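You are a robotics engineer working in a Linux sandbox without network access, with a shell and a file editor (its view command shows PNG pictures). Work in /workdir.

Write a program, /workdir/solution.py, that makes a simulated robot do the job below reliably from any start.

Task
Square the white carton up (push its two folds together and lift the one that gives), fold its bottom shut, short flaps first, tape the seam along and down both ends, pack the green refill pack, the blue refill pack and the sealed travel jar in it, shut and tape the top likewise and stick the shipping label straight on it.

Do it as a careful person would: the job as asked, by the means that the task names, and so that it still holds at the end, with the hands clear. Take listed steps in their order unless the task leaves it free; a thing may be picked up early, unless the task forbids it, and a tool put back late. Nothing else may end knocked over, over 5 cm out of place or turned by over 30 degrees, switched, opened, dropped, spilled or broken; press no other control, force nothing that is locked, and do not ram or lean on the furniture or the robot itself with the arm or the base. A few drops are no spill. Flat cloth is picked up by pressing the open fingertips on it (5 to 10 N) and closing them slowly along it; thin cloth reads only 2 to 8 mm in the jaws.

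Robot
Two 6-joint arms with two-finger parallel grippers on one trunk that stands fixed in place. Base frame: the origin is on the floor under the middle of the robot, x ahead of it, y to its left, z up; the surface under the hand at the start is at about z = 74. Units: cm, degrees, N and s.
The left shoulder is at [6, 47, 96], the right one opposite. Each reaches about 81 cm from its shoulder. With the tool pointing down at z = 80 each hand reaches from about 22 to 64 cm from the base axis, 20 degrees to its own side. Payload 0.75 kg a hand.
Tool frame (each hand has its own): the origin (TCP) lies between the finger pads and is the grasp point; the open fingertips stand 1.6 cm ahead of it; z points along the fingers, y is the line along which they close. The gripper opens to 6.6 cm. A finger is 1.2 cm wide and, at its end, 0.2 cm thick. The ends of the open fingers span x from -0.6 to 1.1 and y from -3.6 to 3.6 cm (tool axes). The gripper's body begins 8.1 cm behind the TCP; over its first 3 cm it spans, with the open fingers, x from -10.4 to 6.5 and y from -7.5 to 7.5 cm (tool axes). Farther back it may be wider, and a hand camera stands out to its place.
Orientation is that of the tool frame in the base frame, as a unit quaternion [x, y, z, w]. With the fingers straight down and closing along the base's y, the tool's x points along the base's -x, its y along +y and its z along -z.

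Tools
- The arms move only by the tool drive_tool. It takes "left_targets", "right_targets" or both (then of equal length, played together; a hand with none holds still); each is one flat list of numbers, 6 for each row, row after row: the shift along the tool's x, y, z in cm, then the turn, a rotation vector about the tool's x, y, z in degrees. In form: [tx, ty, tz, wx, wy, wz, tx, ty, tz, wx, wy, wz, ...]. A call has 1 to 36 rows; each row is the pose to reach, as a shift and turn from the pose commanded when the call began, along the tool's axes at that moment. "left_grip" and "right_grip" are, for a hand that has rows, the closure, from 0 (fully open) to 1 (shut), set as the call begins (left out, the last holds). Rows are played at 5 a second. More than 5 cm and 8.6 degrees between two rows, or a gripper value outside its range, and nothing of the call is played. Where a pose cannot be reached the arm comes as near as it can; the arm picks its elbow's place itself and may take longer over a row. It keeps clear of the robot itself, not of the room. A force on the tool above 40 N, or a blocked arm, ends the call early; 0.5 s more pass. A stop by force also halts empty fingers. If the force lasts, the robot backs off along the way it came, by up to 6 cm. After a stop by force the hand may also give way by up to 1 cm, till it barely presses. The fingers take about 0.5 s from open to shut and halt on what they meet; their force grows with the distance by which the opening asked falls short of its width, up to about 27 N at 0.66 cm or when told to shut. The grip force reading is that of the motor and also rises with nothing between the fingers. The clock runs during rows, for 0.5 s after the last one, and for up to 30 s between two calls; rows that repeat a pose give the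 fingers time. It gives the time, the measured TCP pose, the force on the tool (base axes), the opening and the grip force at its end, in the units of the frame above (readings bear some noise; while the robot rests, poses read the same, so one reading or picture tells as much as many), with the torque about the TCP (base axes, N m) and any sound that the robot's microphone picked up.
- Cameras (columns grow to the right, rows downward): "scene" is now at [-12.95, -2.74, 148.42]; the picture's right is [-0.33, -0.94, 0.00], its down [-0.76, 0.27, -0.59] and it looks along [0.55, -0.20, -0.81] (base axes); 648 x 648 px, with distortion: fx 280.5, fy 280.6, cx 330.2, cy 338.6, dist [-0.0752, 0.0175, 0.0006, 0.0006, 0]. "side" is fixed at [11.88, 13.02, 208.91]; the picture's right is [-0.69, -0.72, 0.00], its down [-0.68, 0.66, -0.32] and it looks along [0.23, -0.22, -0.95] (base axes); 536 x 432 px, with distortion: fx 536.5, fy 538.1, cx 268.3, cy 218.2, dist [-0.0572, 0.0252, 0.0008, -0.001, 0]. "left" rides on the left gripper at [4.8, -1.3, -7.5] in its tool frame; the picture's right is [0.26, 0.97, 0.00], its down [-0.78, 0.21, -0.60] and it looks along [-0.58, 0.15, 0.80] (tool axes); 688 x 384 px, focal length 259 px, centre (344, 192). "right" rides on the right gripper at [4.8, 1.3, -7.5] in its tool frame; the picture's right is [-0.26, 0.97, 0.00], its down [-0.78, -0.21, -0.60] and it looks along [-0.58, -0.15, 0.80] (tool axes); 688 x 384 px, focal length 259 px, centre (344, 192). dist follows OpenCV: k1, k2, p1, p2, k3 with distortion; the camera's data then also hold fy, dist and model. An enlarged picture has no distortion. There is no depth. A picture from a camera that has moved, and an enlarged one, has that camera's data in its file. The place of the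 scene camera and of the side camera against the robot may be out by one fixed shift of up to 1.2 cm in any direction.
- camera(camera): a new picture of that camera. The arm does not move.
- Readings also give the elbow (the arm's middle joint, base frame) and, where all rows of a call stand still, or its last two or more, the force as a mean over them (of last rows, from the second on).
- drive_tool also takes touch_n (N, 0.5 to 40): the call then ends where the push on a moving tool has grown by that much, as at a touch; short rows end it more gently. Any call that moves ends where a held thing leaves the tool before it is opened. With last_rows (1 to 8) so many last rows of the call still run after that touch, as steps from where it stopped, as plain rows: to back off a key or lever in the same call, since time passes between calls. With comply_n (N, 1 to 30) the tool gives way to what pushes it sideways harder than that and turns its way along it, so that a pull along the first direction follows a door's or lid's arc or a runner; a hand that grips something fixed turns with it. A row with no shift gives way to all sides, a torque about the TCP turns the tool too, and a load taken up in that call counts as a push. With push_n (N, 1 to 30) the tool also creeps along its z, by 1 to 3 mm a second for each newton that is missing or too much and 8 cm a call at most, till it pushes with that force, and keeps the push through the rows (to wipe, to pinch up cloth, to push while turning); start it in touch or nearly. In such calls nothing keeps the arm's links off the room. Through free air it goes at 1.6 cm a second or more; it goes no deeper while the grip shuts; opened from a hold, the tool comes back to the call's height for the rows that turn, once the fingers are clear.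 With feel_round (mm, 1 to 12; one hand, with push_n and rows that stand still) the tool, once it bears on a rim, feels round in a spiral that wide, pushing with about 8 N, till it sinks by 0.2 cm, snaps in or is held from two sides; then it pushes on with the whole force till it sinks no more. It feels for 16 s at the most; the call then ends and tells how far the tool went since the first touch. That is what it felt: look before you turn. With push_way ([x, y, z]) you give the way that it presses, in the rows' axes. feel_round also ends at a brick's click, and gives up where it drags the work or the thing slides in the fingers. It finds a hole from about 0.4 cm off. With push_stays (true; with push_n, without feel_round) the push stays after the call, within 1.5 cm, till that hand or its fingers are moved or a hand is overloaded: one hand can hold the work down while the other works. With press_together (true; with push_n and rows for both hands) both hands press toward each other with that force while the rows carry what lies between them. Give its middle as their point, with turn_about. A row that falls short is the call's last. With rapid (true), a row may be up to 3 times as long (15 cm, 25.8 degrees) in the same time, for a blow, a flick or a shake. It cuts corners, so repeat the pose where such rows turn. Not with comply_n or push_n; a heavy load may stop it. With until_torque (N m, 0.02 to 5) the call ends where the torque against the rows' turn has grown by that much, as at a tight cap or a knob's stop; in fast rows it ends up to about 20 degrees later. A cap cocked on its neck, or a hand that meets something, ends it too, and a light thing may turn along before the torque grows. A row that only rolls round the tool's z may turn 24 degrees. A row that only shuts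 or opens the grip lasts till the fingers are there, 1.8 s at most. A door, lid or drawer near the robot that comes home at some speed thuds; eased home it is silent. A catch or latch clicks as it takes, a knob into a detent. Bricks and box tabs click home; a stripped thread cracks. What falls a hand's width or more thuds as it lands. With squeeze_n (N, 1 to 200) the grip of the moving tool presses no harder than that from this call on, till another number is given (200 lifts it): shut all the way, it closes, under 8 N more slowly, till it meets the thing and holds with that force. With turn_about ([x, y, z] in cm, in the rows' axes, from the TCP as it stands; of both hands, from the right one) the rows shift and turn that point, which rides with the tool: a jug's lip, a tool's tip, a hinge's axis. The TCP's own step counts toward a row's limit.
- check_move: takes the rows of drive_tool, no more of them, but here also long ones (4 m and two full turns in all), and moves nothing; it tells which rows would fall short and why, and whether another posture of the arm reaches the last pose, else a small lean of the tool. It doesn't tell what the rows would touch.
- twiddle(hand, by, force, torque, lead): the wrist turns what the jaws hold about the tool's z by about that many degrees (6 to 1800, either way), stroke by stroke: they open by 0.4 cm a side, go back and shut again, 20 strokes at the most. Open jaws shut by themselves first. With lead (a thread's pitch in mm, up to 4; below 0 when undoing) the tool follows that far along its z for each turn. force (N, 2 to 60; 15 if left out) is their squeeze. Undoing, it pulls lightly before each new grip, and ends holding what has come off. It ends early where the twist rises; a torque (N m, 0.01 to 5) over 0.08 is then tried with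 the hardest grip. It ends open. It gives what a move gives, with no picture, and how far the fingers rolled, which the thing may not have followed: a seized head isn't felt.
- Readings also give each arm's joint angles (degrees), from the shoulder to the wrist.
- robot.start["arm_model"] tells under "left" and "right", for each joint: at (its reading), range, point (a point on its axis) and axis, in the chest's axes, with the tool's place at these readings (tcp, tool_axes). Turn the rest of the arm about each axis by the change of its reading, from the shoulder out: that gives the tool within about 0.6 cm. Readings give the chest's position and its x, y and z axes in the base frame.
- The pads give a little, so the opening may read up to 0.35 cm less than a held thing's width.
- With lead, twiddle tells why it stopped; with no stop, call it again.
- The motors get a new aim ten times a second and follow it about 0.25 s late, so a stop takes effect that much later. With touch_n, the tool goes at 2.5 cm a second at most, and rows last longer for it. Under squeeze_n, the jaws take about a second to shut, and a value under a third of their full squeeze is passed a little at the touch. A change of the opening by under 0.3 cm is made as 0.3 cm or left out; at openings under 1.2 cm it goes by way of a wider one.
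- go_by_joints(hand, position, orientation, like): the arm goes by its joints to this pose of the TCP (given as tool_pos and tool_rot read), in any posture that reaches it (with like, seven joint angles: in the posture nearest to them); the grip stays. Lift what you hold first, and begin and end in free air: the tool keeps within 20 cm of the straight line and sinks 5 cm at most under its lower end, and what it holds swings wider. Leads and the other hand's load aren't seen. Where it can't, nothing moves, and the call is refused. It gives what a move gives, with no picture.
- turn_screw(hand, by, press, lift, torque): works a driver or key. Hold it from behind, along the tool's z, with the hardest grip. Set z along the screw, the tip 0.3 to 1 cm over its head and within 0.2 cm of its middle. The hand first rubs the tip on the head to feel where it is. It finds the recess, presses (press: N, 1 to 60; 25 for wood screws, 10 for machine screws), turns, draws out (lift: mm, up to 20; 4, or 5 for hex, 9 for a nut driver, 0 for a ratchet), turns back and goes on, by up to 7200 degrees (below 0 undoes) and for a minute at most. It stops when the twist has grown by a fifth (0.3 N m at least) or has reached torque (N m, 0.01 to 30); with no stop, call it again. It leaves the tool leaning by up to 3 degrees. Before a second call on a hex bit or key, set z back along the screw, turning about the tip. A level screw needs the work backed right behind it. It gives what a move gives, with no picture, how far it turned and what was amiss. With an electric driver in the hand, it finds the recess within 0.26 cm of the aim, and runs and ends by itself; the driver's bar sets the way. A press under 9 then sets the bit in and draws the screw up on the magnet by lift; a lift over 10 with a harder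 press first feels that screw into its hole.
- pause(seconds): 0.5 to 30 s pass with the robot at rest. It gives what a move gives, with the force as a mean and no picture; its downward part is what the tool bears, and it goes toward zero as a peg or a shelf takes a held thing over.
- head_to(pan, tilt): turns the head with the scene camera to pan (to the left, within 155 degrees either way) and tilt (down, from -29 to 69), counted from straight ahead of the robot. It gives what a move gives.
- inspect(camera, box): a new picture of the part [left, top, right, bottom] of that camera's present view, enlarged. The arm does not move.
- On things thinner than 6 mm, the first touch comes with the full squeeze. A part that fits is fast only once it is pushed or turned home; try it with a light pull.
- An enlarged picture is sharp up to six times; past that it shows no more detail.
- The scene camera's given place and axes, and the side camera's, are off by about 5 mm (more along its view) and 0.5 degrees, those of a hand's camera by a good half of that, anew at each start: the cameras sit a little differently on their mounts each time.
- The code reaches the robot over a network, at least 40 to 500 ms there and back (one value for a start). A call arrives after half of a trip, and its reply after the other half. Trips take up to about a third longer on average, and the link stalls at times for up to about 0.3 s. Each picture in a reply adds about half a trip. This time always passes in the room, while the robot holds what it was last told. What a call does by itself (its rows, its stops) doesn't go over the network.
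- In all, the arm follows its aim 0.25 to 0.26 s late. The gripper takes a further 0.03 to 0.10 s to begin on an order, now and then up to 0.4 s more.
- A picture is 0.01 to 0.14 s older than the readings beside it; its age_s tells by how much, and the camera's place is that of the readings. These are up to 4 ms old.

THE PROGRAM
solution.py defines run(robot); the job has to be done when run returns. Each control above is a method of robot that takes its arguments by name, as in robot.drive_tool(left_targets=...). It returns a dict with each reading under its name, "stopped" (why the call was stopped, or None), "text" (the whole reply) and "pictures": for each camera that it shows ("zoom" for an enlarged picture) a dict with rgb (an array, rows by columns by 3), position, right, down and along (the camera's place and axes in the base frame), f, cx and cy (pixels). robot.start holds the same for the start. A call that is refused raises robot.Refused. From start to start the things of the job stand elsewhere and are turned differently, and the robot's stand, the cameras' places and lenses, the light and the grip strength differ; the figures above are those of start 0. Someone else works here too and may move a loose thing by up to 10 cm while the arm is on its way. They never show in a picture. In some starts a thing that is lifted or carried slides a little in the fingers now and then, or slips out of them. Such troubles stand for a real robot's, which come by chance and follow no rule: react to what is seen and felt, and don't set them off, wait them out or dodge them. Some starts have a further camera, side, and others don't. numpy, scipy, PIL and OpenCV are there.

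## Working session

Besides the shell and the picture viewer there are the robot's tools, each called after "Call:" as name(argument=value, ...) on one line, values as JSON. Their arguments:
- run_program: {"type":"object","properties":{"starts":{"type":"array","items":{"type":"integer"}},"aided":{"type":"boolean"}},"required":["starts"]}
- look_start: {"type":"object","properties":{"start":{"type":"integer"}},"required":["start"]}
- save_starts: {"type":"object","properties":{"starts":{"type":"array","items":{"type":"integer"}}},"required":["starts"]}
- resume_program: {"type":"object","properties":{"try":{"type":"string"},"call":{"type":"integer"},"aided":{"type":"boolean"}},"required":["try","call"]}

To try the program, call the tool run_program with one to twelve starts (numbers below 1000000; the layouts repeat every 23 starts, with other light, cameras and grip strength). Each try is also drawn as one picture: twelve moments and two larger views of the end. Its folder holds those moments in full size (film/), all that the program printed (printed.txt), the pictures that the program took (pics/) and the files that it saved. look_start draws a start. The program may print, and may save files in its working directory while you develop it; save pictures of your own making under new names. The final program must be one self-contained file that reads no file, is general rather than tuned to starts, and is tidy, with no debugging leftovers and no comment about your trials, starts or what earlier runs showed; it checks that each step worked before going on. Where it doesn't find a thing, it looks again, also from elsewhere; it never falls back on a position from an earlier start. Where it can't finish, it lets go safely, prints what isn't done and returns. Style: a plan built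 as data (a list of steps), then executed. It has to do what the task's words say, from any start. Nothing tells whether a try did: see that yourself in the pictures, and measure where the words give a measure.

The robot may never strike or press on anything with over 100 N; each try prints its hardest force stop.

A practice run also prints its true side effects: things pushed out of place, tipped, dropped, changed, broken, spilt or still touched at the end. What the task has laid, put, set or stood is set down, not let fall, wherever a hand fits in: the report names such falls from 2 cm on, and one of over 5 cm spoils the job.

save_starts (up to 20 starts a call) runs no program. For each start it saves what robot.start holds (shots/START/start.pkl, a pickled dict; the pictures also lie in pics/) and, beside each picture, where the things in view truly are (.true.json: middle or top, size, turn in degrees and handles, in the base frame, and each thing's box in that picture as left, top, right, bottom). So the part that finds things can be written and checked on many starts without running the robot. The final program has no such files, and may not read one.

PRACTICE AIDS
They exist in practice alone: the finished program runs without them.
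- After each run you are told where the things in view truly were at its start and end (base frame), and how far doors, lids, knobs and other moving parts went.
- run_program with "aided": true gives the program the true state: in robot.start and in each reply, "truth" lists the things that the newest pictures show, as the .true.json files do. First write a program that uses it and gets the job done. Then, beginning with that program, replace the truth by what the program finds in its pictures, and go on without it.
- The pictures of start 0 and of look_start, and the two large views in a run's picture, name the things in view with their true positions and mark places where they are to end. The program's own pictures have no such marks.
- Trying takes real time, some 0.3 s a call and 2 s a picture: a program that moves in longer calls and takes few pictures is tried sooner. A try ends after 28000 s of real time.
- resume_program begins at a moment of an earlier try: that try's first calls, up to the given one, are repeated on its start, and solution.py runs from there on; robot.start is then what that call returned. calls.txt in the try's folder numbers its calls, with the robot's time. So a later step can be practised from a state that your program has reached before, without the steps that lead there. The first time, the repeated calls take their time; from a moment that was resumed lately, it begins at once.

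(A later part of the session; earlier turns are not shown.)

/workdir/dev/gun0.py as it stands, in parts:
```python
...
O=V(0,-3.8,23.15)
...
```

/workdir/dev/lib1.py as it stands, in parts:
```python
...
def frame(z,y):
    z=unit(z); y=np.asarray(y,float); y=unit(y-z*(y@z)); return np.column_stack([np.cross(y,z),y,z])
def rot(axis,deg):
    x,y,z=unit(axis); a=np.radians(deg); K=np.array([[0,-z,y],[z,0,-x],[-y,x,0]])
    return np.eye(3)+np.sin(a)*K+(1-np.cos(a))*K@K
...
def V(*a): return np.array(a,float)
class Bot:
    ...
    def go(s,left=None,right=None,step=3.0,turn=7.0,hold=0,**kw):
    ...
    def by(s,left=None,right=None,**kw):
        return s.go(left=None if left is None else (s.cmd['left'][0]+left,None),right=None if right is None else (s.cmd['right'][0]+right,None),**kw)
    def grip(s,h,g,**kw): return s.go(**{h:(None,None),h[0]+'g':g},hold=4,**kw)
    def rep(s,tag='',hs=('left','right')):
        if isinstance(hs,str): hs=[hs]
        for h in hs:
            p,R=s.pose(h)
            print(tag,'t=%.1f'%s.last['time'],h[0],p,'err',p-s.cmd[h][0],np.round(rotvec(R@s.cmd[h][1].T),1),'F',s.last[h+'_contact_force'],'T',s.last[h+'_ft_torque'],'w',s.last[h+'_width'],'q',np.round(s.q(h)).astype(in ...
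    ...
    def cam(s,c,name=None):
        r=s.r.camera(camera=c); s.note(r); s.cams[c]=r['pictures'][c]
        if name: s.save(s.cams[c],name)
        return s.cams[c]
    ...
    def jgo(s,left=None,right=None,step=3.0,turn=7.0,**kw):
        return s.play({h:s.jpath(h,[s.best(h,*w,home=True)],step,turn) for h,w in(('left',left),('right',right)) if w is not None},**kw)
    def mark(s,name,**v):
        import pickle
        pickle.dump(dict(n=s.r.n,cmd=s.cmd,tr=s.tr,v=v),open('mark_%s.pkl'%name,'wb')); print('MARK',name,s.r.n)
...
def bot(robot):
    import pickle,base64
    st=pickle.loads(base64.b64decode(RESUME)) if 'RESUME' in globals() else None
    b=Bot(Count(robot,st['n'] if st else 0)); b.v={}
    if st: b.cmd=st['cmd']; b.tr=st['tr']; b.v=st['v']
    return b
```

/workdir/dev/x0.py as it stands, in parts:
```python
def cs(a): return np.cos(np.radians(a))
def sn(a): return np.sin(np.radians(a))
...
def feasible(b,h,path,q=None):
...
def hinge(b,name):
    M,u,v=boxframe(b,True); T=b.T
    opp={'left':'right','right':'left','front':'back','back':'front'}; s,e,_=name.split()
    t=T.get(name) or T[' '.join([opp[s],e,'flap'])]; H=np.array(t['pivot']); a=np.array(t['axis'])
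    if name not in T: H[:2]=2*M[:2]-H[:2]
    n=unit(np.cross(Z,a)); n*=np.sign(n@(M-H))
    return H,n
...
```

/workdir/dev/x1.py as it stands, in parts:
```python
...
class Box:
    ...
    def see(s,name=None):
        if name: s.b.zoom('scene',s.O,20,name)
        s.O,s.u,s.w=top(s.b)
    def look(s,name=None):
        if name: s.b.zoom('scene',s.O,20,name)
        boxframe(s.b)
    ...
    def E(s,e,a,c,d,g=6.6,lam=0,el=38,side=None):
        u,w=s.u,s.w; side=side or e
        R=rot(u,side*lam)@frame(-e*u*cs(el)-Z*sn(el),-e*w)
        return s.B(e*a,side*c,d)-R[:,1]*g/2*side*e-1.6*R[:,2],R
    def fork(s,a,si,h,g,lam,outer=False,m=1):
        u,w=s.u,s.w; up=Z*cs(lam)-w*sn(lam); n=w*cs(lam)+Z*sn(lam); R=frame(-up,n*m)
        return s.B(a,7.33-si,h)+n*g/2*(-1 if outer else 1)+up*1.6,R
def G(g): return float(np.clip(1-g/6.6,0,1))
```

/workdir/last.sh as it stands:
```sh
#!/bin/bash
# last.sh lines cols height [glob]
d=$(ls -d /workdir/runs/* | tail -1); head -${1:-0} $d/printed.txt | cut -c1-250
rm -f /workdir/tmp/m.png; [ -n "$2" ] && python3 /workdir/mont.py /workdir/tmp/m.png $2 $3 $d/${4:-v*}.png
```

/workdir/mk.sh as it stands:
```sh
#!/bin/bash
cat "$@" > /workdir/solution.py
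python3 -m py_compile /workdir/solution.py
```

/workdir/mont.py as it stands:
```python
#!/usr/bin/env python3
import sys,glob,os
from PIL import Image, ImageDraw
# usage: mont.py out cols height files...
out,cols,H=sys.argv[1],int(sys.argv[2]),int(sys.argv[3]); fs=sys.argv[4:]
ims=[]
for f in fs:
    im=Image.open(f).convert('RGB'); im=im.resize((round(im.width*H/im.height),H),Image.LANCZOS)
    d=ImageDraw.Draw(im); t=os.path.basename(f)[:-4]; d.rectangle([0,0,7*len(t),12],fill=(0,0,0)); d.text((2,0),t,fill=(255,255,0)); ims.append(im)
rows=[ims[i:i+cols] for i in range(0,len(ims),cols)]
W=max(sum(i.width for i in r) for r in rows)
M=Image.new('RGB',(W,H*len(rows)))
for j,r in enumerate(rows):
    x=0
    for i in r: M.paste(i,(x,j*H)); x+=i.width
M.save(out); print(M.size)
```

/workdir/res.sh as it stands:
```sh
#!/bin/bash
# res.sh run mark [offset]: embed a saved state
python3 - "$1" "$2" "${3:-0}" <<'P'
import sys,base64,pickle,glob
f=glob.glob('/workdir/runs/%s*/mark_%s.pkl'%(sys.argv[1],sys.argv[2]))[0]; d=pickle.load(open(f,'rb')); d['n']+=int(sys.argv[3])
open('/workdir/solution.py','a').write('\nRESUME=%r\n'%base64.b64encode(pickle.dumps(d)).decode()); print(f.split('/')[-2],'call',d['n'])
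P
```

```bash
cd /workdir; head -16 runs/052_start16/printed.txt | cut -c1-230
```

```text
    box [ 34.75 -17.9   87.6 ] u [-0.07 -1.   -0.  ] yaw -94 v [-0. -0. -1.] {'bbf': 0, 'btf': 0, 'bw': 102, 'fbf': 0, 'lbf': 0, 'ltf': 0, 'lw': 78, 'rbf': 0, 'rtf': 0, 'rw': 78}
MARK shift 199
left bottom flap -1 33 mount [ 0.96 -0.28 -0.  ]
    box [ 33.95 -18.45  87.6 ] u [-0.02 -1.    0.  ] yaw -91 v [-0. -0. -1.] {'bbf': 0, 'btf': -2, 'bw': 100, 'fbf': -6, 'ftf': 4, 'lbf': 45, 'ltf': 0, 'lw': 80, 'rbf': 0, 'rw': 80}
    box [ 33.45 -22.75  88.  ] u [-0.04 -1.    0.04] yaw -92 v [-0.01 -0.04 -1.  ] {'bbf': 0, 'btf': 0, 'bw': 99, 'fbf': -2, 'ftf': 0, 'lbf': 12, 'ltf': 0, 'lw': 81, 'rbf': 0, 'rw': 81}
p2 t=240.7 r [ 35.78 -13.54  93.93] err [-0.29  0.59  0.75] [ 1.6 -0.6  0.3] F [-5.6, -4.8, 12.4] T [0.67, 0.59, 0.17] w 3.36 q [46 14 96  6 60 59]
    box [ 32.95 -22.5   87.6 ] u [-0.11 -0.99  0.  ] yaw -96 v [-0. -0. -1.] {'bbf': 0, 'btf': 1, 'bw': 100, 'fbf': -1, 'ftf': 0, 'lbf': 14, 'ltf': 0, 'lw': 80, 'rbf': 0, 'rw': 80}
MARK bent 217
    box [ 32.9  -27.75  87.6 ] u [-0. -1. -0.] yaw -90 v [-0. -0. -1.] {'bbf': 0, 'btf': 1, 'bw': 98, 'fbf': -1, 'ftf': 0, 'lbf': 20, 'ltf': 0, 'lw': 82, 'rbf': 0, 'rw': 82}
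clamp t=254.9 l [ 26.6  -13.8   92.47] err [ 0.05  0.18 -0.57] [ 0.6  0.4 -0.2] F [-0.1, 1.3, 3.3] T [-0.06, -0.08, 0.15] w 0.0 q [ 64  37  75  52  33 -69]
    box [ 32.9  -27.85  87.6 ] u [-0. -1. -0.] yaw -90 v [-0. -0. -1.] {'bbf': 0, 'btf': 1, 'bw': 98, 'fbf': -1, 'ftf': 0, 'lbf': 20, 'ltf': 0, 'lw': 82, 'rbf': 0, 'rw': 82}
    box [ 32.9  -27.85  87.6 ] u [ 0. -1.  0.] yaw -90 v [-0. -0. -1.] {'bbf': 0, 'bw': 98, 'fbf': -1, 'ftf': 0, 'lbf': 20, 'ltf': 0, 'lw': 82, 'rbf': 0, 'rtf': 0, 'rw': 82}
MARK clamp 232
fork [(1, np.float64(26.71572592093156)), (-1, np.float64(40.02098175517652))]
    box [ 31.65 -21.45  87.7 ] u [ 0.2  -0.98  0.01] yaw -78 v [ 0.01 -0.01 -1.  ] {'bbf': 0, 'btf': 1, 'bw': 97, 'fbf': -1, 'lbf': 20, 'ltf': 0, 'lw': 83, 'rbf': 2, 'rtf': 0, 'rw': 83}
sweep t=271.4 l [30.47 -0.94 92.43] err [-0.2   0.17 -0.61] [ 0.7  0.4 -0.1] F [0.2, -0.2, 2.3] T [0.05, 0.04, -0.19] w 0.0 q [  48   26   94   64   50 -100]
```

View /workdir/runs/052_start16/film.png

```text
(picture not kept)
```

```bash
cd /workdir; cat > dev/e33.py <<'P'
def run(robot):
    b=bot(robot); b.cam('scene')
    K=Box(b); H,n=hinge(b,'right bottom flap'); H=H-n*0.17
    def clampR(d,m):
        R=frame(-Z,n*m); return H-R[:,0]*2.5+Z*(d+1.6),R
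    m=max((1,-1),key=lambda m:feasible(b,'right',[clampR(0,m)])); print('clampR',[(m,feasible(b,'right',[clampR(0,m)]),-clampR(0,m)[1][:,0]) for m in(1,-1)])
    b.jgo(left=K.E(-1,18,5,8,4.6),right=clampR(10,m),lg=G(4.6),rg=G(5)); b.go(right=clampR(-1.0,m),step=1.5,hold=1); b.grip('right',1,squeeze_n=200); b.rep('clampR','right'); K.look()
    # square frame hung on the held wall
    p,R=b.cmd['right']; Q=rot(Z,-102-np.degrees(np.arctan2(-n[1],-n[0]))); u=Q@-n; O=V(34,-16,K.O[2]); p1=O+u*11+Q@(p-H); p1[2]=p[2]
    b.go(right=[(p+Z*1.5,R),(p1+Z*1.5,Q@R),(p1,Q@R)],step=1,turn=3,hold=1); K.see(); b.mark('held')
    arc=lambda al,r=4.5:(10.83-r*sn(al),-0.45+r*cs(al))
    b.go(left=K.E(-1,14,5,5,4.6)); b.go(left=[K.E(-1,arc(al)[0],5,arc(al)[1],4.6) for al in(0,25,50,70,90)]+[K.E(-1,6.5,5,-1.7,4.6)],step=1,hold=1); K.look('lsweep'); b.rep('lsweep')
    b.grip('left',1,squeeze_n=200); K.look(); b.grip('right',G(4)); b.by(right=Z*10); b.rep('clamp','left'); K.see('clamp'); b.mark('clamp')
    g=3.0
    def path(m):
        F=lambda *a,**k:K.fork(*a,m=m,**k)
        A=[F(16,2,10,g,0),F(14,2,4.5,g,0)]+[F(arc(al)[0]+0.5,2,arc(al)[1],g,0) for al in(0,25,50,70,90)]+[F(6.8,2,-1,g,0)]
        Bq=[F(6.8,2.2,-1.1,g,10),F(6.8,2.5,-1.1,g,22),F(6.8,3.0,-1.1,g,36)]
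        C=[F(6.8,r*sn(t),r*cs(t),g,l,outer=True) for r,t,l in((2.5,38,30),(4.5,42,25),(5,60,22))]
        D=[F(6.8,r*sn(t),r*cs(t),g,l,outer=True) for r,t,l in((5,75,12),(5,90,3))]+[F(6.8,5,-1.2,g,0,outer=True)]
        return A,Bq,C,D
    m=max((1,-1),key=lambda m:feasible(b,'right',sum(path(m),[]))); print('fork',[(m,feasible(b,'right',sum(path(m),[]))) for m in(1,-1)])
    A,Bq,C,D=path(m)
    b.jgo(right=A[0],rg=G(g)); b.go(right=A[1:],step=1,hold=1); K.look('sweep'); b.rep('sweep'); b.mark('sweep')
    b.go(right=Bq,step=1,turn=4,hold=1); K.look('roll'); b.rep('roll')
    b.go(right=C,step=0.7,turn=4,hold=1); K.look('c'); b.rep('c','right')
    b.go(right=D,step=0.7,turn=4,hold=1); K.look('d'); b.rep('d','right'); b.mark('far')
P
./mk.sh dev/lib1.py dev/gun0.py dev/x0.py dev/x1.py dev/e33.py; ./res.sh 052 shift
```

```text
052_start16 call 199
```

Call:
resume_program(try="052_start16", call=199, aided=true)

```text
start 16: the program ran to its end; ended at 273 s after 54 calls; force stops 0; side effects: order box is still touched; order box back bottom is still touched; order box right bottom is still touched; order box left bottom is still touched; picture: runs/053_start16/film.png
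truly, at the start (base frame, cm): white carton middle [40.5, -11.3, 74.2], turned -81.0 degrees; refill pack middle [32.1, 13.5, 76.0], turned -77.0 degrees; white carton inside top [35.1, -12.2, 81.8], turned -81.0 degrees; refill pack middle [44.0, 13.0, 76.0], turned -51.0 degrees; sealed travel jar middle [36.9, 30.3, 79.1], turned 163.0 degrees; shipping label middle [58.4, 15.1, 81.5], turned -108.0 degrees; white carton left bottom flap middle [30.6, -9.3, 74.8], turned to 0.0 degrees (shut 90.0, open 0.0); white carton front bottom flap middle [30.7, -12.8, 74.2], turned to 0.0 degrees (shut 90.0, open 0.0); white carton left wall middle [40.0, -7.8, 74.8], turned to 2.0 degrees (shut 90.0, open 0.0); white carton back bottom flap middle [33.0, -27.6, 75.1], turned to 0.0 degrees (shut 90.0, open 0.0); white carton back wall middle [42.8, -26.1, 75.1], turned to 178.0 degrees (shut 90.0, open 0.0); white carton left top flap middle [49.3, -6.4, 74.8], turned to 0.0 degrees (shut 90.0, open 0.0); white carton front top flap middle [50.3, -9.8, 74.2], turned to 0.0 degrees (shut 90.0, open 0.0); white carton back top flap middle [52.6, -24.6, 75.1], turned to 0.0 degrees (shut 90.0, open 0.0)
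truly, at the end (base frame, cm): white carton middle [24.0, -15.1, 87.2], turned -95.0 degrees; refill pack middle [46.2, 30.3, 76.0], turned -90.0 degrees; white carton inside top [31.5, -15.8, 92.9], turned -95.0 degrees; refill pack middle [54.0, 30.2, 76.0], turned -90.0 degrees; sealed travel jar middle [38.9, 35.2, 79.1], turned 164.0 degrees; shipping label middle [58.4, 15.1, 81.5], turned -108.0 degrees; white carton right bottom flap middle [30.6, -23.1, 94.7], turned to 64.2 degrees (shut 90.0, open 0.0); white carton left bottom flap middle [32.4, -7.8, 91.7], turned to 112.0 degrees (shut 90.0, open 0.0); white carton front bottom flap middle [23.7, -15.1, 97.1], turned to -0.1 degrees (shut 90.0, open 0.0); white carton right wall middle [30.7, -26.6, 87.4], turned to 92.7 degrees (shut 90.0, open 0.0); white carton left wall middle [32.7, -4.3, 87.4], turned to 92.7 degrees (shut 90.0, open 0.0); white carton back bottom flap middle [38.6, -15.7, 97.5], turned to 7.1 degrees (shut 90.0, open 0.0); white carton back wall middle [39.4, -15.8, 87.6], turned to 87.3 degrees (shut 90.0, open 0.0); white carton front top flap middle [25.5, -15.2, 77.6], turned to 19.1 degrees (shut 90.0, open 0.0); white carton left top flap middle [33.0, -4.4, 77.9], turned to 1.9 degrees (shut 90.0, open 0.0); white carton right top flap middle [31.0, -26.6, 77.9], turned to -0.6 degrees (shut 90.0, open 0.0)
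truly, parts that move: white carton left bottom flap turns from 90 (shut) to 0 (open) degrees: 0 at the start, 0 to 112.5 on the way, 112 at the end; white carton front bottom flap turns from 90 (shut) to 0 (open) degrees: 0 at the start, -0.1 to 0.5 on the way, -0.1 at the end; white carton left wall turns from 90 (shut) to 0 (open) degrees: 2 at the start, 2 to 92.7 on the way, 92.7 at the end; white carton back bottom flap turns from 90 (shut) to 0 (open) degrees: 0 at the start, -1.1 to 7.1 on the way, 7.1 at the end; white carton back wall turns from 90 (shut) to 0 (open) degrees: 178 at the start, 87.3 to 178 on the way, 87.3 at the end; white carton left top flap turns from 90 (shut) to 0 (open) degrees: 0 at the start, 0 to 1.9 on the way, 1.9 at the end; white carton front top flap turns from 90 (shut) to 0 (open) degrees: 0 at the start, -0.6 to 19.1 on the way, 19.1 at the end; white carton back top flap turns from 90 (shut) to 0 (open) degrees: 0 at the start, 0 to 0.2 on the way, -0 at the end
4.65 q [ 61  26  94  65  30 -85]
lsweep t=244.3 r [ 34.25 -27.55  93.74] err [ 0.09 -0.27 -0.16] [-0.4  0.2  0.3] F [-0.8, -3.1, 3.6] T [0.02, -0.18, 0.14] w 0.31 q [ 35   2 112   0  67  46]
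    box [ 33.   -16.15  87.6 ] u [-0.11 -0.99  0.  ] yaw -96 v [-0. -0. -1.] {'bbf': 0, 'bw': 91, 'fbf': 0, 'ftf': 1, 'lbf': 112, 'ltf': 0, 'lw': 89, 'rbf': 0, 'rtf': 0, 'rw': 89}
clamp t=251.2 l [26.17 -7.76 93.12] err [-0.06 -0.09  0.13] [-0.4  0.5  0.3] F [0.3, 0.2, 6.3] T [0.06, -0.07, 0.1] w 0.28 q [ 61  26  94  66  29 -84]
    box [ 33.   -16.15  87.65] u [-0.11 -0.99 -0.  ] yaw -96 v [ 0.01 -0.   -1.  ] {'bbf': 0, 'btf': 0, 'bw': 91, 'fbf': 0, 'ftf': 0, 'lbf': 112, 'ltf': 0, 'lw': 89, 'rbf': 0, 'rw': 89}
MARK clamp 232
fork [(1, np.float64(0.04990308171409197)), (-1, np.float64(37.73069068041323))]
    box [ 34.35 -14.6   87.6 ] u [ 0.01 -1.    0.  ] yaw -89 v [-0. -0. -1.] {'bbf': 1, 'bw': 87, 'fbf': 0, 'ftf': -1, 'lbf': 112, 'ltf': 0, 'lw': 93, 'rbf': 29, 'rtf': 0, 'rw': 93}
sweep t=260.2 l [26.73 -7.56 93.13] err [0.5  0.11 0.14] [-0.3  1.5  1.5] F [-0.4, 3.1, 7.8] T [0.02, 0.33, 0.13] w 0.34 q [ 60  26  94  66  29 -83]
sweep t=260.2 r [ 40.3  -25.81  95.03] err [ 1.26 -2.15  0.73] [-1.1 -0.8 -0.7] F [2.9, -9.2, 18.3] T [-0.2, 0.56, 0.3] w 3.0 q [ 32  11  96  -1  72 -50]
MARK sweep 238
    box [ 32.3 -14.7  87.5] u [ 0.01 -1.    0.  ] yaw -89 v [ 0.01 -0.   -1.  ] {'bbf': 6, 'bw': 87, 'fbf': 0, 'ftf': 14, 'lbf': 112, 'ltf': 0, 'lw': 93, 'rbf': 39, 'rtf': 0, 'rw': 93}
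roll t=264.4 l [24.73 -7.74 92.88] err [-1.5  -0.07 -0.11] [ 0.4  2.  -1. ] F [-10.6, 19.8, 13.0] T [0.04, -0.11, 0.72] w 0.39 q [ 62  26  94  65  30 -83]
roll t=264.4 r [ 39.86 -27.45  95.88] err [ 3.04 -4.03  1.1 ] [-1.6 -1.3 -5.4] F [16.4, -14.9, 21.1] T [0.79, 2.19, 0.36] w 3.33 q [ 46  -2 120 -44  49  -7]
    box [ 31.25 -15.4   87.85] u [-0.05 -1.    0.  ] yaw -93 v [ 0.09 -0.   -1.  ] {'bbf': 6, 'bw': 87, 'fbf': 0, 'ftf': 16, 'lbf': 112, 'ltf': 0, 'lw': 93, 'rbf': 39, 'rtf': 0, 'rw': 93}
c t=268.0 r [ 35.88 -26.34  97.15] err [ 2.63 -3.32  0.03] [-2.6 -1.3 -4.6] F [13.1, -12.7, 7.7] T [-0.2, 0.52, -0.04] w 3.16 q [ 46  -4 115 -25  60 -23]
    box [ 31.7  -15.45  87.4 ] u [-0.09 -1.    0.  ] yaw -95 v [ 0.03 -0.   -1.  ] {'bbf': 7, 'bw': 87, 'fbf': 0, 'ftf': 19, 'lbf': 112, 'ltf': 2, 'lw': 93, 'rbf': 64, 'rtf': -1, 'rw': 93}
d t=271.5 r [ 36.04 -25.87  95.74] err [ 2.97 -2.87  1.64] [-1.  -4.4 -2.8] F [3.8, -16.9, 24.7] T [-0.66, -0.33, 0.28] w 3.28 q [ 37   3 107  -4  68 -42]
MARK far 253
```

```bash
cd /workdir; ./last.sh 14 3 480
```

```text
    box [ 34.75 -17.9   87.6 ] u [-0.07 -1.   -0.  ] yaw -94 v [-0. -0. -1.] {'bbf': 0, 'btf': 0, 'bw': 102, 'fbf': 0, 'lbf': 0, 'ltf': 0, 'lw': 78, 'rbf': 0, 'rtf': 0, 'rw': 78}
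clampR [(1, np.float64(57.428513686405964), array([ 0.96, -0.28, -0.  ])), (-1, np.float64(47.17842063428466), array([-0.96,  0.28, -0.  ]))]
clampR t=235.9 r [ 36.18 -30.06  93.76] err [-0.07 -0.1  -0.14] [-0.1  0.4 -0.3] F [-3.9, -1.5, 1.6] T [0.24, -0.34, -0.07] w 0.31 q [ 29   2 111   0  67  46]
    box [ 34.6 -18.5  87.6] u [-0.07 -1.    0.  ] yaw -94 v [-0. -0. -1.] {'bbf': 0, 'btf': 0, 'bw': 99, 'fbf': 0, 'ftf': 0, 'lbf': 0, 'lw': 81, 'rbf': 0, 'rtf': 0, 'rw': 81}
    box [ 32.8  -16.05  87.65] u [-0.09 -1.    0.  ] yaw -95 v [-0. -0. -1.] {'bbf': 0, 'btf': 0, 'bw': 93, 'fbf': 0, 'ftf': 0, 'lbf': 0, 'lw': 87, 'rbf': 0, 'rtf': 0, 'rw': 87}
MARK held 216
    box [ 33.25 -16.25  87.6 ] u [-0.12 -0.99  0.  ] yaw -97 v [-0. -0. -1.] {'bbf': 0, 'bw': 90, 'fbf': 0, 'ftf': 0, 'lbf': 112, 'ltf': 0, 'lw': 90, 'rbf': 0, 'rtf': 0, 'rw': 90}
lsweep t=244.3 l [26.   -7.8  93.17] err [-0.23 -0.13  0.18] [-0.1 -0.3 -0.7] F [0.4, -1.1, 6.5] T [0.02, 0.04, -0.31] w 4.65 q [ 61  26  94  65  30 -85]
lsweep t=244.3 r [ 34.25 -27.55  93.74] err [ 0.09 -0.27 -0.16] [-0.4  0.2  0.3] F [-0.8, -3.1, 3.6] T [0.02, -0.18, 0.14] w 0.31 q [ 35   2 112   0  67  46]
    box [ 33.   -16.15  87.6 ] u [-0.11 -0.99  0.  ] yaw -96 v [-0. -0. -1.] {'bbf': 0, 'bw': 91, 'fbf': 0, 'ftf': 1, 'lbf': 112, 'ltf': 0, 'lw': 89, 'rbf': 0, 'rtf': 0, 'rw': 89}
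clamp t=251.2 l [26.17 -7.76 93.12] err [-0.06 -0.09  0.13] [-0.4  0.5  0.3] F [0.3, 0.2, 6.3] T [0.06, -0.07, 0.1] w 0.28 q [ 61  26  94  66  29 -84]
    box [ 33.   -16.15  87.65] u [-0.11 -0.99 -0.  ] yaw -96 v [ 0.01 -0.   -1.  ] {'bbf': 0, 'btf': 0, 'bw': 91, 'fbf': 0, 'ftf': 0, 'lbf': 112, 'ltf': 0, 'lw': 89, 'rbf': 0, 'rw': 89}
MARK clamp 232
fork [(1, np.float64(0.04990308171409197)), (-1, np.float64(37.73069068041323))]
(1440, 960)
```

```bash
cd /workdir; cat > dev/e34.py <<'P'
def run(robot):
    b=bot(robot); b.cam('scene')
    K=Box(b)
    arc=lambda al,r=4.5:(10.83-r*sn(al),-0.45+r*cs(al))
    g=3.0
    def path(m):
        F=lambda *a,**k:K.fork(*a,m=m,**k)
        S=[F(16,11.5,10,0,0),F(14,11.5,4.5,0,0)]+[F(arc(al)[0]+0.5,11.5,arc(al)[1],0,0) for al in(0,25,50,70,90)]+[F(7.3,11,-1.1,0,0)]
        A=[F(7.5,9,9,0,0),F(7.5,2,9,g,0),F(7.5,2,3,g,0),F(6.8,2,-1,g,0)]
        Bq=[F(6.8,2.2,-1.1,g,10),F(6.8,2.5,-1.1,g,22),F(6.8,3.0,-1.1,g,36)]
        C=[F(6.8,r*sn(t),r*cs(t),g,l,outer=True) for r,t,l in((2.5,38,30),(4.5,42,25),(5,60,22))]
        D=[F(6.8,r*sn(t),r*cs(t),g,l,outer=True) for r,t,l in((5,75,12),(5,90,3))]+[F(6.8,5,-1.2,g,0,outer=True)]
        return S,A,Bq,C,D
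    m=max((1,-1),key=lambda m:feasible(b,'right',sum(path(m),[]))); print('fork',[(m,feasible(b,'right',sum(path(m),[]))) for m in(1,-1)])
    S,A,Bq,C,D=path(m)
    b.jgo(right=S[0],rg=1); b.go(right=S[1:],step=1,hold=1); K.look('sweep'); b.rep('sweep','right')
    b.go(right=A[0]); K.see(); S,A,Bq,C,D=path(m); b.mark('creased')
    b.go(right=A[1],rg=G(g)); b.go(right=A[2:],step=1,hold=1); K.look('fork'); b.rep('fork','right')
    b.go(right=Bq,step=1,turn=4,hold=1); K.look('roll'); b.rep('roll','right')
    b.go(right=C,step=0.7,turn=4,hold=1); K.look('c'); b.rep('c','right')
    b.go(right=D,step=0.7,turn=4,hold=1); K.look('d'); b.rep('d','right'); b.mark('far')
P
./mk.sh dev/lib1.py dev/gun0.py dev/x0.py dev/x1.py dev/e34.py; ./res.sh 053 clamp
```

```text
053_start16 call 232
```

Call:
resume_program(try="053_start16", call=232, aided=true)

```text
start 16: the program ran to its end; ended at 280 s after 35 calls; force stops 0; side effects: order box is still touched; order box back is still touched; order box back bottom is still touched; order box right bottom is still touched; order box left bottom is still touched; picture: runs/054_start16/film.png
truly, at the start (base frame, cm): white carton middle [40.5, -11.3, 74.2], turned -81.0 degrees; refill pack middle [32.1, 13.5, 76.0], turned -77.0 degrees; white carton inside top [35.1, -12.2, 81.8], turned -81.0 degrees; refill pack middle [44.0, 13.0, 76.0], turned -51.0 degrees; sealed travel jar middle [36.9, 30.3, 79.1], turned 163.0 degrees; shipping label middle [58.4, 15.1, 81.5], turned -108.0 degrees; white carton left bottom flap middle [30.6, -9.3, 74.8], turned to 0.0 degrees (shut 90.0, open 0.0); white carton front bottom flap middle [30.7, -12.8, 74.2], turned to 0.0 degrees (shut 90.0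, open 0.0); white carton left wall middle [40.0, -7.8, 74.8], turned to 2.0 degrees (shut 90.0, open 0.0); white carton back bottom flap middle [33.0, -27.6, 75.1], turned to 0.0 degrees (shut 90.0, open 0.0); white carton back wall middle [42.8, -26.1, 75.1], turned to 178.0 degrees (shut 90.0, open 0.0); white carton left top flap middle [49.3, -6.4, 74.8], turned to 0.0 degrees (shut 90.0, open 0.0); white carton front top flap middle [50.3, -9.8, 74.2], turned to 0.0 degrees (shut 90.0, open 0.0); white carton back top flap middle [52.6, -24.6, 75.1], turned to 0.0 degrees (shut 90.0, open 0.0)
truly, at the end (base frame, cm): white carton middle [23.1, -15.5, 87.5], turned -102.0 degrees; refill pack middle [46.2, 30.3, 76.0], turned -90.0 degrees; white carton inside top [30.5, -17.0, 93.0], turned -102.0 degrees; refill pack middle [54.0, 30.2, 76.0], turned -90.0 degrees; sealed travel jar middle [38.9, 35.2, 79.1], turned 164.0 degrees; shipping label middle [58.4, 15.1, 81.5], turned -108.0 degrees; white carton back bottom flap middle [37.5, -17.8, 97.5], turned to 10.8 degrees (shut 90.0, open 0.0); white carton right bottom flap middle [28.9, -23.9, 92.6], turned to 99.2 degrees (shut 90.0, open 0.0); white carton left bottom flap middle [32.3, -9.2, 91.8], turned to 111.9 degrees (shut 90.0, open 0.0); white carton front bottom flap middle [22.9, -15.4, 97.4], turned to -0.9 degrees (shut 90.0, open 0.0); white carton back wall middle [38.2, -18.0, 87.7], turned to 87.5 degrees (shut 90.0, open 0.0); white carton left wall middle [33.0, -5.8, 87.6], turned to 92.5 degrees (shut 90.0, open 0.0); white carton right wall middle [28.4, -27.7, 87.6], turned to 92.5 degrees (shut 90.0, open 0.0); white carton front top flap middle [23.9, -15.6, 77.7], turned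 to 11.1 degrees (shut 90.0, open 0.0); white carton left top flap middle [33.0, -5.8, 78.1], turned to 0.0 degrees (shut 90.0, open 0.0); white carton back top flap middle [38.4, -18.0, 77.8], turned to -0.6 degrees (shut 90.0, open 0.0)
truly, parts that move: white carton left bottom flap turns from 90 (shut) to 0 (open) degrees: 0 at the start, 0 to 112.5 on the way, 111.9 at the end; white carton front bottom flap turns from 90 (shut) to 0 (open) degrees: 0 at the start, -0.9 to 0.5 on the way, -0.9 at the end; white carton left wall turns from 90 (shut) to 0 (open) degrees: 2 at the start, 2 to 92.6 on the way, 92.5 at the end; white carton back bottom flap turns from 90 (shut) to 0 (open) degrees: 0 at the start, -0.4 to 26.1 on the way, 10.8 at the end; white carton back wall turns from 90 (shut) to 0 (open) degrees: 178 at the start, 87.4 to 178 on the way, 87.5 at the end; white carton left top flap turns from 90 (shut) to 0 (open) degrees: 0 at the start, 0 to 0 on the way, 0 at the end; white carton front top flap turns from 90 (shut) to 0 (open) degrees: 0 at the start, -1 to 11.1 on the way, 11.1 at the end; white carton back top flap turns from 90 (shut) to 0 (open) degrees: 0 at the start, -0.6 to 0.2 on the way, -0.6 at the end
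    box [ 33.   -16.15  87.65] u [-0.11 -0.99 -0.  ] yaw -96 v [ 0.01 -0.   -1.  ] {'bbf': 0, 'btf': 0, 'bw': 91, 'fbf': 0, 'ftf': 0, 'lbf': 112, 'ltf': 0, 'lw': 89, 'rbf': 0, 'rw': 89}
fork [(1, np.float64(0.04990308171409197)), (-1, np.float64(37.23280374864345))]
    box [ 33.7 -15.3  87.6] u [-0.07 -1.    0.  ] yaw -94 v [-0. -0. -1.] {'bbf': 0, 'bw': 88, 'fbf': -1, 'ftf': -1, 'lbf': 112, 'ltf': 0, 'lw': 92, 'rbf': 106, 'rtf': 0, 'rw': 92}
sweep t=260.9 r [ 28.77 -23.21  94.52] err [ 0.22 -0.21  0.32] [-0.2 -0.5 -0.3] F [1.1, 0.7, 12.1] T [-0.47, 0.07, 0.05] w 0.0 q [ 47  -1 114  -1  67 -37]
    box [ 33.7 -15.3  87.6] u [-0.07 -1.   -0.  ] yaw -94 v [-0. -0. -1.] {'bbf': 0, 'btf': 0, 'bw': 88, 'fbf': -1, 'ftf': -1, 'lbf': 112, 'ltf': 0, 'lw': 92, 'rbf': 56, 'rw': 92}
MARK creased 246
    box [ 33.7 -15.3  87.6] u [-0.07 -1.   -0.  ] yaw -94 v [-0. -0. -1.] {'bbf': 0, 'btf': 0, 'bw': 88, 'fbf': -1, 'ftf': 0, 'lbf': 112, 'ltf': 0, 'lw': 92, 'rbf': 105, 'rw': 92}
fork t=268.4 r [ 40.04 -22.77  94.45] err [ 0.   -0.21  0.2 ] [-0.2  0.   0.2] F [0.7, -0.5, 10.3] T [-0.24, 0.36, 0.0] w 3.02 q [ 36  14  93   0  72 -51]
    box [ 33.   -15.55  87.9 ] u [-0.08 -1.   -0.  ] yaw -95 v [ 0.04 -0.   -1.  ] {'bbf': 26, 'btf': 0, 'bw': 87, 'fbf': -1, 'ftf': 1, 'lbf': 112, 'ltf': 0, 'lw': 93, 'rbf': 112, 'rw': 93}
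roll t=272.2 r [ 38.62 -23.52  94.18] err [ 0.8  -1.12 -0.55] [-0.4  0.5 -2.8] F [9.6, 5.0, 1.8] T [0.09, 0.46, -0.3] w 3.11 q [ 50   2 119 -42  47  -7]
    box [ 31.65 -16.35  88.2 ] u [-0.15 -0.99 -0.  ] yaw -99 v [ 0.09 -0.01 -1.  ] {'bbf': 18, 'btf': 0, 'bw': 88, 'fbf': -1, 'ftf': 5, 'lbf': 112, 'ltf': 0, 'lw': 92, 'rbf': 88, 'rw': 92}
c t=275.8 r [ 35.1  -23.03  96.42] err [ 0.87 -0.88 -0.65] [-1.1 -0.  -1.5] F [8.5, 3.2, -1.1] T [0.05, -0.22, -0.01] w 3.11 q [ 49  -1 113 -22  58 -25]
    box [ 30.65 -16.75  87.6 ] u [-0.2  -0.98 -0.  ] yaw -102 v [ 0.01 -0.   -1.  ] {'bbf': 11, 'btf': -1, 'bw': 88, 'fbf': -1, 'ftf': 11, 'lbf': 112, 'ltf': 0, 'lw': 92, 'rbf': 99, 'rw': 92}
d t=279.2 r [ 35.25 -23.17  94.51] err [ 1.2  -1.03  0.46] [-0.3 -2.  -1.5] F [1.8, -6.4, 11.1] T [-0.25, -0.36, 0.11] w 3.19 q [ 40   6 104  -2  68 -44]
MARK far 267
```

```bash
cd /workdir; ./last.sh 0 3 480
```

```text
(1440, 960)
```

View /workdir/tmp/m.png

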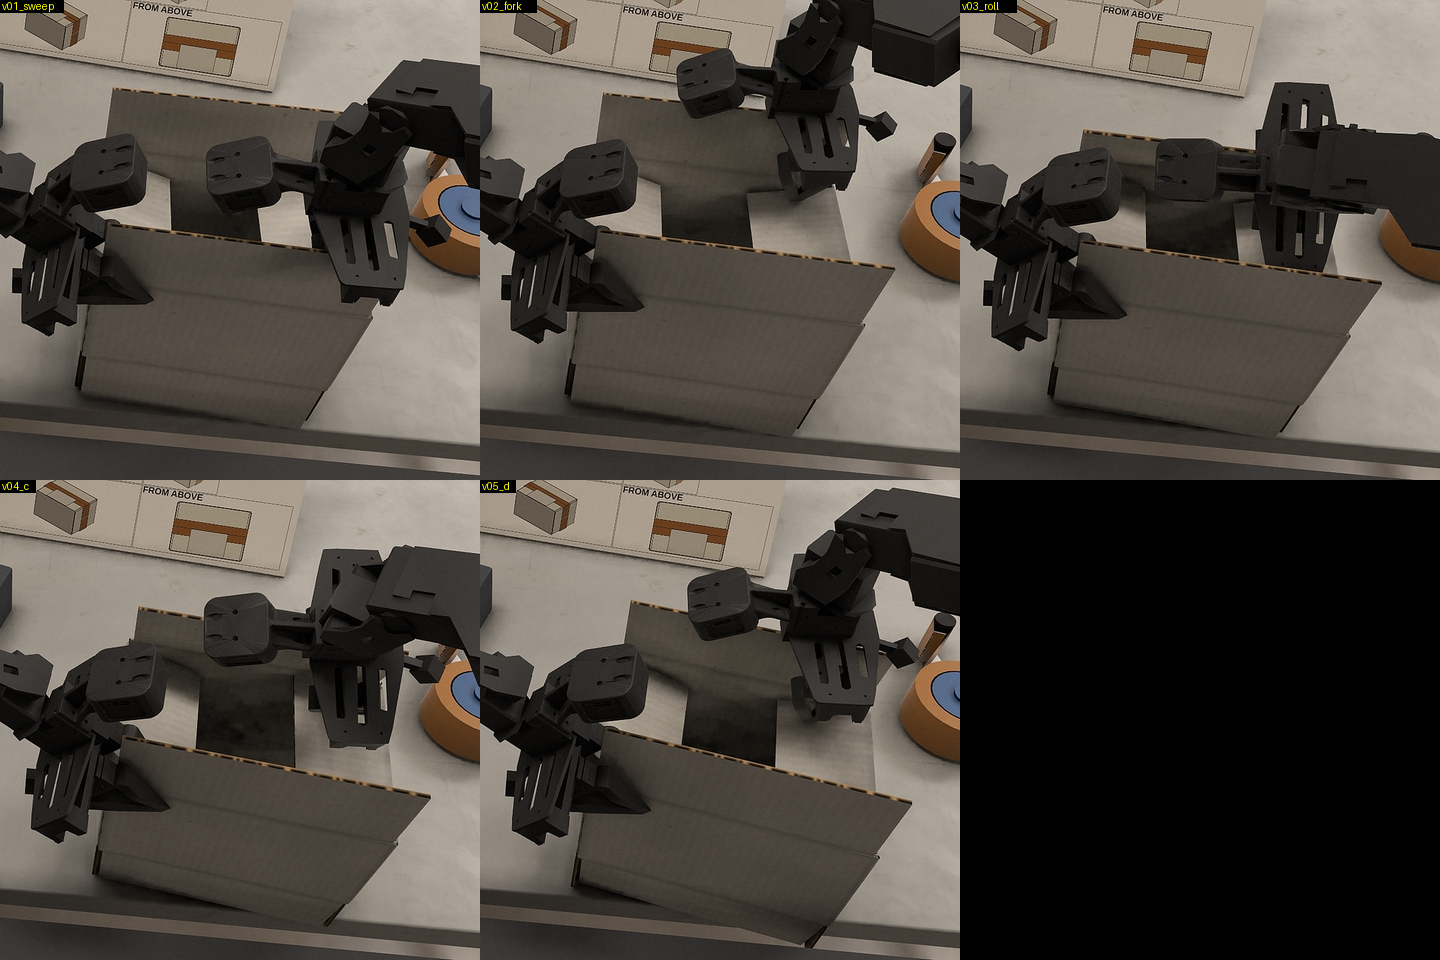

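```bash
cd /workdir; cat > dev/e35.py <<'P'
def run(robot):
    b=bot(robot); b.cam('scene')
    K=Box(b); m=-1
    F=lambda *a,**k:K.fork(*a,m=m,**k)
    def PIN(r,lam): return F(6.8,r*sn(lam),r*cs(lam),0,lam)
    b.go(right=F(7.3,1.7,9,3.4,0),rg=G(3.4)); b.go(right=[F(7.3,1.7,3,3.4,0),F(6.8,1.7,-1,3.4,0)],step=1,hold=1)
    b.grip('right',G(1.3)); K.look(); b.rep('fork')
    b.go(right=[PIN(-1,10),PIN(-1,22),PIN(-.8,32),PIN(-0.3,44)],step=1,turn=4,hold=1); K.look('roll'); b.rep('roll')
    b.go(right=[PIN(1,44),PIN(3.3,42)],step=0.7,turn=4,hold=1); K.look('out'); b.rep('out'); b.mark('out')
    O=lambda s,h,l,g=4:F(6.8,s,h,g,l,outer=True)
    b.go(right=[O(4.2,3.6,25),O(6,3,15)],step=1,turn=5,rg=G(4),hold=1); K.look('c'); b.rep('c')
    b.go(right=[O(6,1,5),O(5.2,-1.2,-5)],step=0.7,turn=4,hold=1); K.look('d'); b.rep('d'); b.mark('far')
P
./mk.sh dev/lib1.py dev/gun0.py dev/x0.py dev/x1.py dev/e35.py; ./res.sh 054 creased
```

```text
054_start16 call 246
```

Call:
resume_program(try="054_start16", call=246, aided=true)

```text
start 16: the program ran to its end; ended at 285 s after 30 calls; force stops 0; side effects: order box is still touched; order box back is still touched; order box back bottom is still touched; order box left bottom is still touched; picture: runs/055_start16/film.png
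truly, at the start (base frame, cm): white carton middle [40.5, -11.3, 74.2], turned -81.0 degrees; refill pack middle [32.1, 13.5, 76.0], turned -77.0 degrees; white carton inside top [35.1, -12.2, 81.8], turned -81.0 degrees; refill pack middle [44.0, 13.0, 76.0], turned -51.0 degrees; sealed travel jar middle [36.9, 30.3, 79.1], turned 163.0 degrees; shipping label middle [58.4, 15.1, 81.5], turned -108.0 degrees; white carton left bottom flap middle [30.6, -9.3, 74.8], turned to 0.0 degrees (shut 90.0, open 0.0); white carton front bottom flap middle [30.7, -12.8, 74.2], turned to 0.0 degrees (shut 90.0, open 0.0); white carton left wall middle [40.0, -7.8, 74.8], turned to 2.0 degrees (shut 90.0, open 0.0); white carton back bottom flap middle [33.0, -27.6, 75.1], turned to 0.0 degrees (shut 90.0, open 0.0); white carton back wall middle [42.8, -26.1, 75.1], turned to 178.0 degrees (shut 90.0, open 0.0); white carton left top flap middle [49.3, -6.4, 74.8], turned to 0.0 degrees (shut 90.0, open 0.0); white carton front top flap middle [50.3, -9.8, 74.2], turned to 0.0 degrees (shut 90.0, open 0.0); white carton back top flap middle [52.6, -24.6, 75.1], turned to 0.0 degrees (shut 90.0, open 0.0)
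truly, at the end (base frame, cm): white carton middle [23.0, -15.5, 87.5], turned -103.0 degrees; refill pack middle [46.2, 30.3, 76.0], turned -90.0 degrees; white carton inside top [30.4, -17.2, 93.1], turned -103.0 degrees; refill pack middle [54.0, 30.2, 76.0], turned -90.0 degrees; sealed travel jar middle [38.9, 35.2, 79.1], turned 164.0 degrees; shipping label middle [58.4, 15.1, 81.5], turned -108.0 degrees; white carton back bottom flap middle [36.9, -18.0, 97.3], turned to 18.2 degrees (shut 90.0, open 0.0); white carton right bottom flap middle [28.7, -24.0, 93.3], turned to 89.7 degrees (shut 90.0, open 0.0); white carton left bottom flap middle [32.4, -9.5, 91.8], turned to 112.1 degrees (shut 90.0, open 0.0); white carton front bottom flap middle [22.9, -15.4, 97.4], turned to -1.0 degrees (shut 90.0, open 0.0); white carton back wall middle [38.1, -18.3, 87.6], turned to 87.6 degrees (shut 90.0, open 0.0); white carton left wall middle [33.1, -6.0, 87.6], turned to 92.4 degrees (shut 90.0, open 0.0); white carton right wall middle [28.0, -27.8, 87.6], turned to 92.4 degrees (shut 90.0, open 0.0); white carton front top flap middle [23.7, -15.6, 77.7], turned to 10.2 degrees (shut 90.0, open 0.0); white carton left top flap middle [33.1, -6.0, 78.1], turned to 0.0 degrees (shut 90.0, open 0.0); white carton right top flap middle [28.0, -27.8, 78.1], turned to -0.0 degrees (shut 90.0, open 0.0)
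truly, parts that move: white carton left bottom flap turns from 90 (shut) to 0 (open) degrees: 0 at the start, 0 to 112.4 on the way, 112.1 at the end; white carton front bottom flap turns from 90 (shut) to 0 (open) degrees: 0 at the start, -1 to 0.5 on the way, -1 at the end; white carton left wall turns from 90 (shut) to 0 (open) degrees: 2 at the start, 2 to 92.6 on the way, 92.4 at the end; white carton back bottom flap turns from 90 (shut) to 0 (open) degrees: 0 at the start, -0.4 to 39.4 on the way, 18.2 at the end; white carton back wall turns from 90 (shut) to 0 (open) degrees: 178 at the start, 87.4 to 178 on the way, 87.6 at the end; white carton left top flap turns from 90 (shut) to 0 (open) degrees: 0 at the start, 0 to 0 on the way, 0 at the end; white carton front top flap turns from 90 (shut) to 0 (open) degrees: 0 at the start, -2.3 to 10.2 on the way, 10.2 at the end; white carton back top flap turns from 90 (shut) to 0 (open) degrees: 0 at the start, -0.3 to 0.5 on the way, -0.3 at the end
rw': 92}
    box [ 33.9  -15.25  87.6 ] u [-0.05 -1.   -0.  ] yaw -93 v [-0. -0. -1.] {'bbf': 0, 'btf': 0, 'bw': 89, 'fbf': -1, 'ftf': -1, 'lbf': 112, 'ltf': 0, 'lw': 91, 'rbf': 104, 'rw': 91}
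fork t=271.0 l [26.69 -7.59 93.12] err [0.46 0.08 0.13] [-0.4  1.1  1.2] F [0.5, 0.7, 6.7] T [0.07, 0.1, 0.1] w 0.28 q [ 60  26  94  66  29 -84]
fork t=271.0 r [ 40.44 -22.57  94.37] err [-0.1   0.03  0.07] [-0.2  0.1  0.2] F [-1.8, 0.6, 8.1] T [-0.18, 0.27, 0.01] w 1.37 q [ 35  15  92   0  73 -51]
    box [ 33.75 -15.15  87.8 ] u [-0.05 -1.   -0.  ] yaw -93 v [ 0.03 -0.   -1.  ] {'bbf': 39, 'btf': 0, 'bw': 88, 'fbf': -1, 'ftf': -2, 'lbf': 112, 'ltf': 0, 'lw': 92, 'rbf': 107, 'rw': 92}
roll t=274.8 l [26.4  -7.67 93.1 ] err [ 0.17 -0.    0.11] [-0.4  1.   0.9] F [-1.2, 3.9, 7.6] T [-0.08, -0.1, 0.42] w 0.28 q [ 61  26  94  66  30 -84]
roll t=274.8 r [ 40.06 -23.43  93.69] err [ 0.42 -0.9  -0.95] [-0.7  1.  -2. ] F [8.5, 6.4, -0.3] T [-0.06, 0.45, -0.39] w 1.32 q [ 51   4 121 -56  44   5]
    box [ 32.4  -16.    88.35] u [-0.11 -0.99 -0.  ] yaw -96 v [ 0.1  -0.01 -1.  ] {'bbf': 30, 'btf': 0, 'bw': 88, 'fbf': -1, 'ftf': 0, 'lbf': 112, 'ltf': 0, 'lw': 92, 'rbf': 87, 'rw': 92}
out t=277.9 l [25.18 -8.03 93.04] err [-1.05 -0.36  0.05] [-0.3 -0.5 -1.9] F [-3.4, 1.6, 6.2] T [-0.18, -0.31, 0.17] w 0.28 q [ 62  26  94  65  30 -86]
out t=277.9 r [ 37.53 -23.43  95.98] err [ 0.26 -1.06 -1.36] [-1.6  1.3 -1.7] F [4.3, -1.8, -7.1] T [0.21, 0.1, 0.11] w 1.2 q [ 54  -1 121 -49  50  -2]
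MARK out 266
    box [ 31.05 -16.8   88.05] u [-0.21 -0.98  0.  ] yaw -102 v [ 0.07 -0.02 -1.  ] {'bbf': 26, 'bw': 87, 'fbf': -1, 'ftf': 7, 'lbf': 112, 'ltf': 0, 'lw': 93, 'rbf': 78, 'rtf': 0, 'rw': 93}
c t=281.1 l [24.7  -8.14 92.99] err [-1.53 -0.47  0.  ] [-0.2 -0.7 -2.7] F [-4.0, 2.6, 6.7] T [-0.14, -0.22, -0.09] w 0.31 q [ 62  26  94  65  30 -86]
c t=281.1 r [ 32.91 -22.98  97.51] err [ 0.7  -0.97 -0.22] [-0.8 -0.4 -1.3] F [1.4, -7.4, -0.7] T [0.04, -0.41, 0.04] w 4.14 q [ 49  -3 111 -15  64 -30]
    box [ 30.55 -16.9   87.55] u [-0.23 -0.97 -0.  ] yaw -103 v [ 0.01 -0.   -1.  ] {'bbf': 18, 'btf': 0, 'bw': 88, 'fbf': -1, 'ftf': 10, 'lbf': 112, 'ltf': 0, 'lw': 92, 'rbf': 90, 'rw': 92}
d t=284.3 l [24.6  -8.16 93.  ] err [-1.63 -0.49  0.01] [-0.2 -0.2 -2.4] F [-4.0, 2.2, 6.8] T [0.03, -0.04, -0.27] w 0.34 q [ 62  26  94  65  30 -86]
d t=284.3 r [ 34.66 -22.9   95.35] err [ 1.16 -0.8   1.08] [ 0.5 -2.6 -1.4] F [-2.5, -8.4, 17.3] T [-0.24, -0.9, 0.05] w 4.12 q [ 39   7 102   2  72 -46]
MARK far 276
```

```bash
cd /workdir; ./last.sh 0 2 560
```

```text
(1120, 1120)
```

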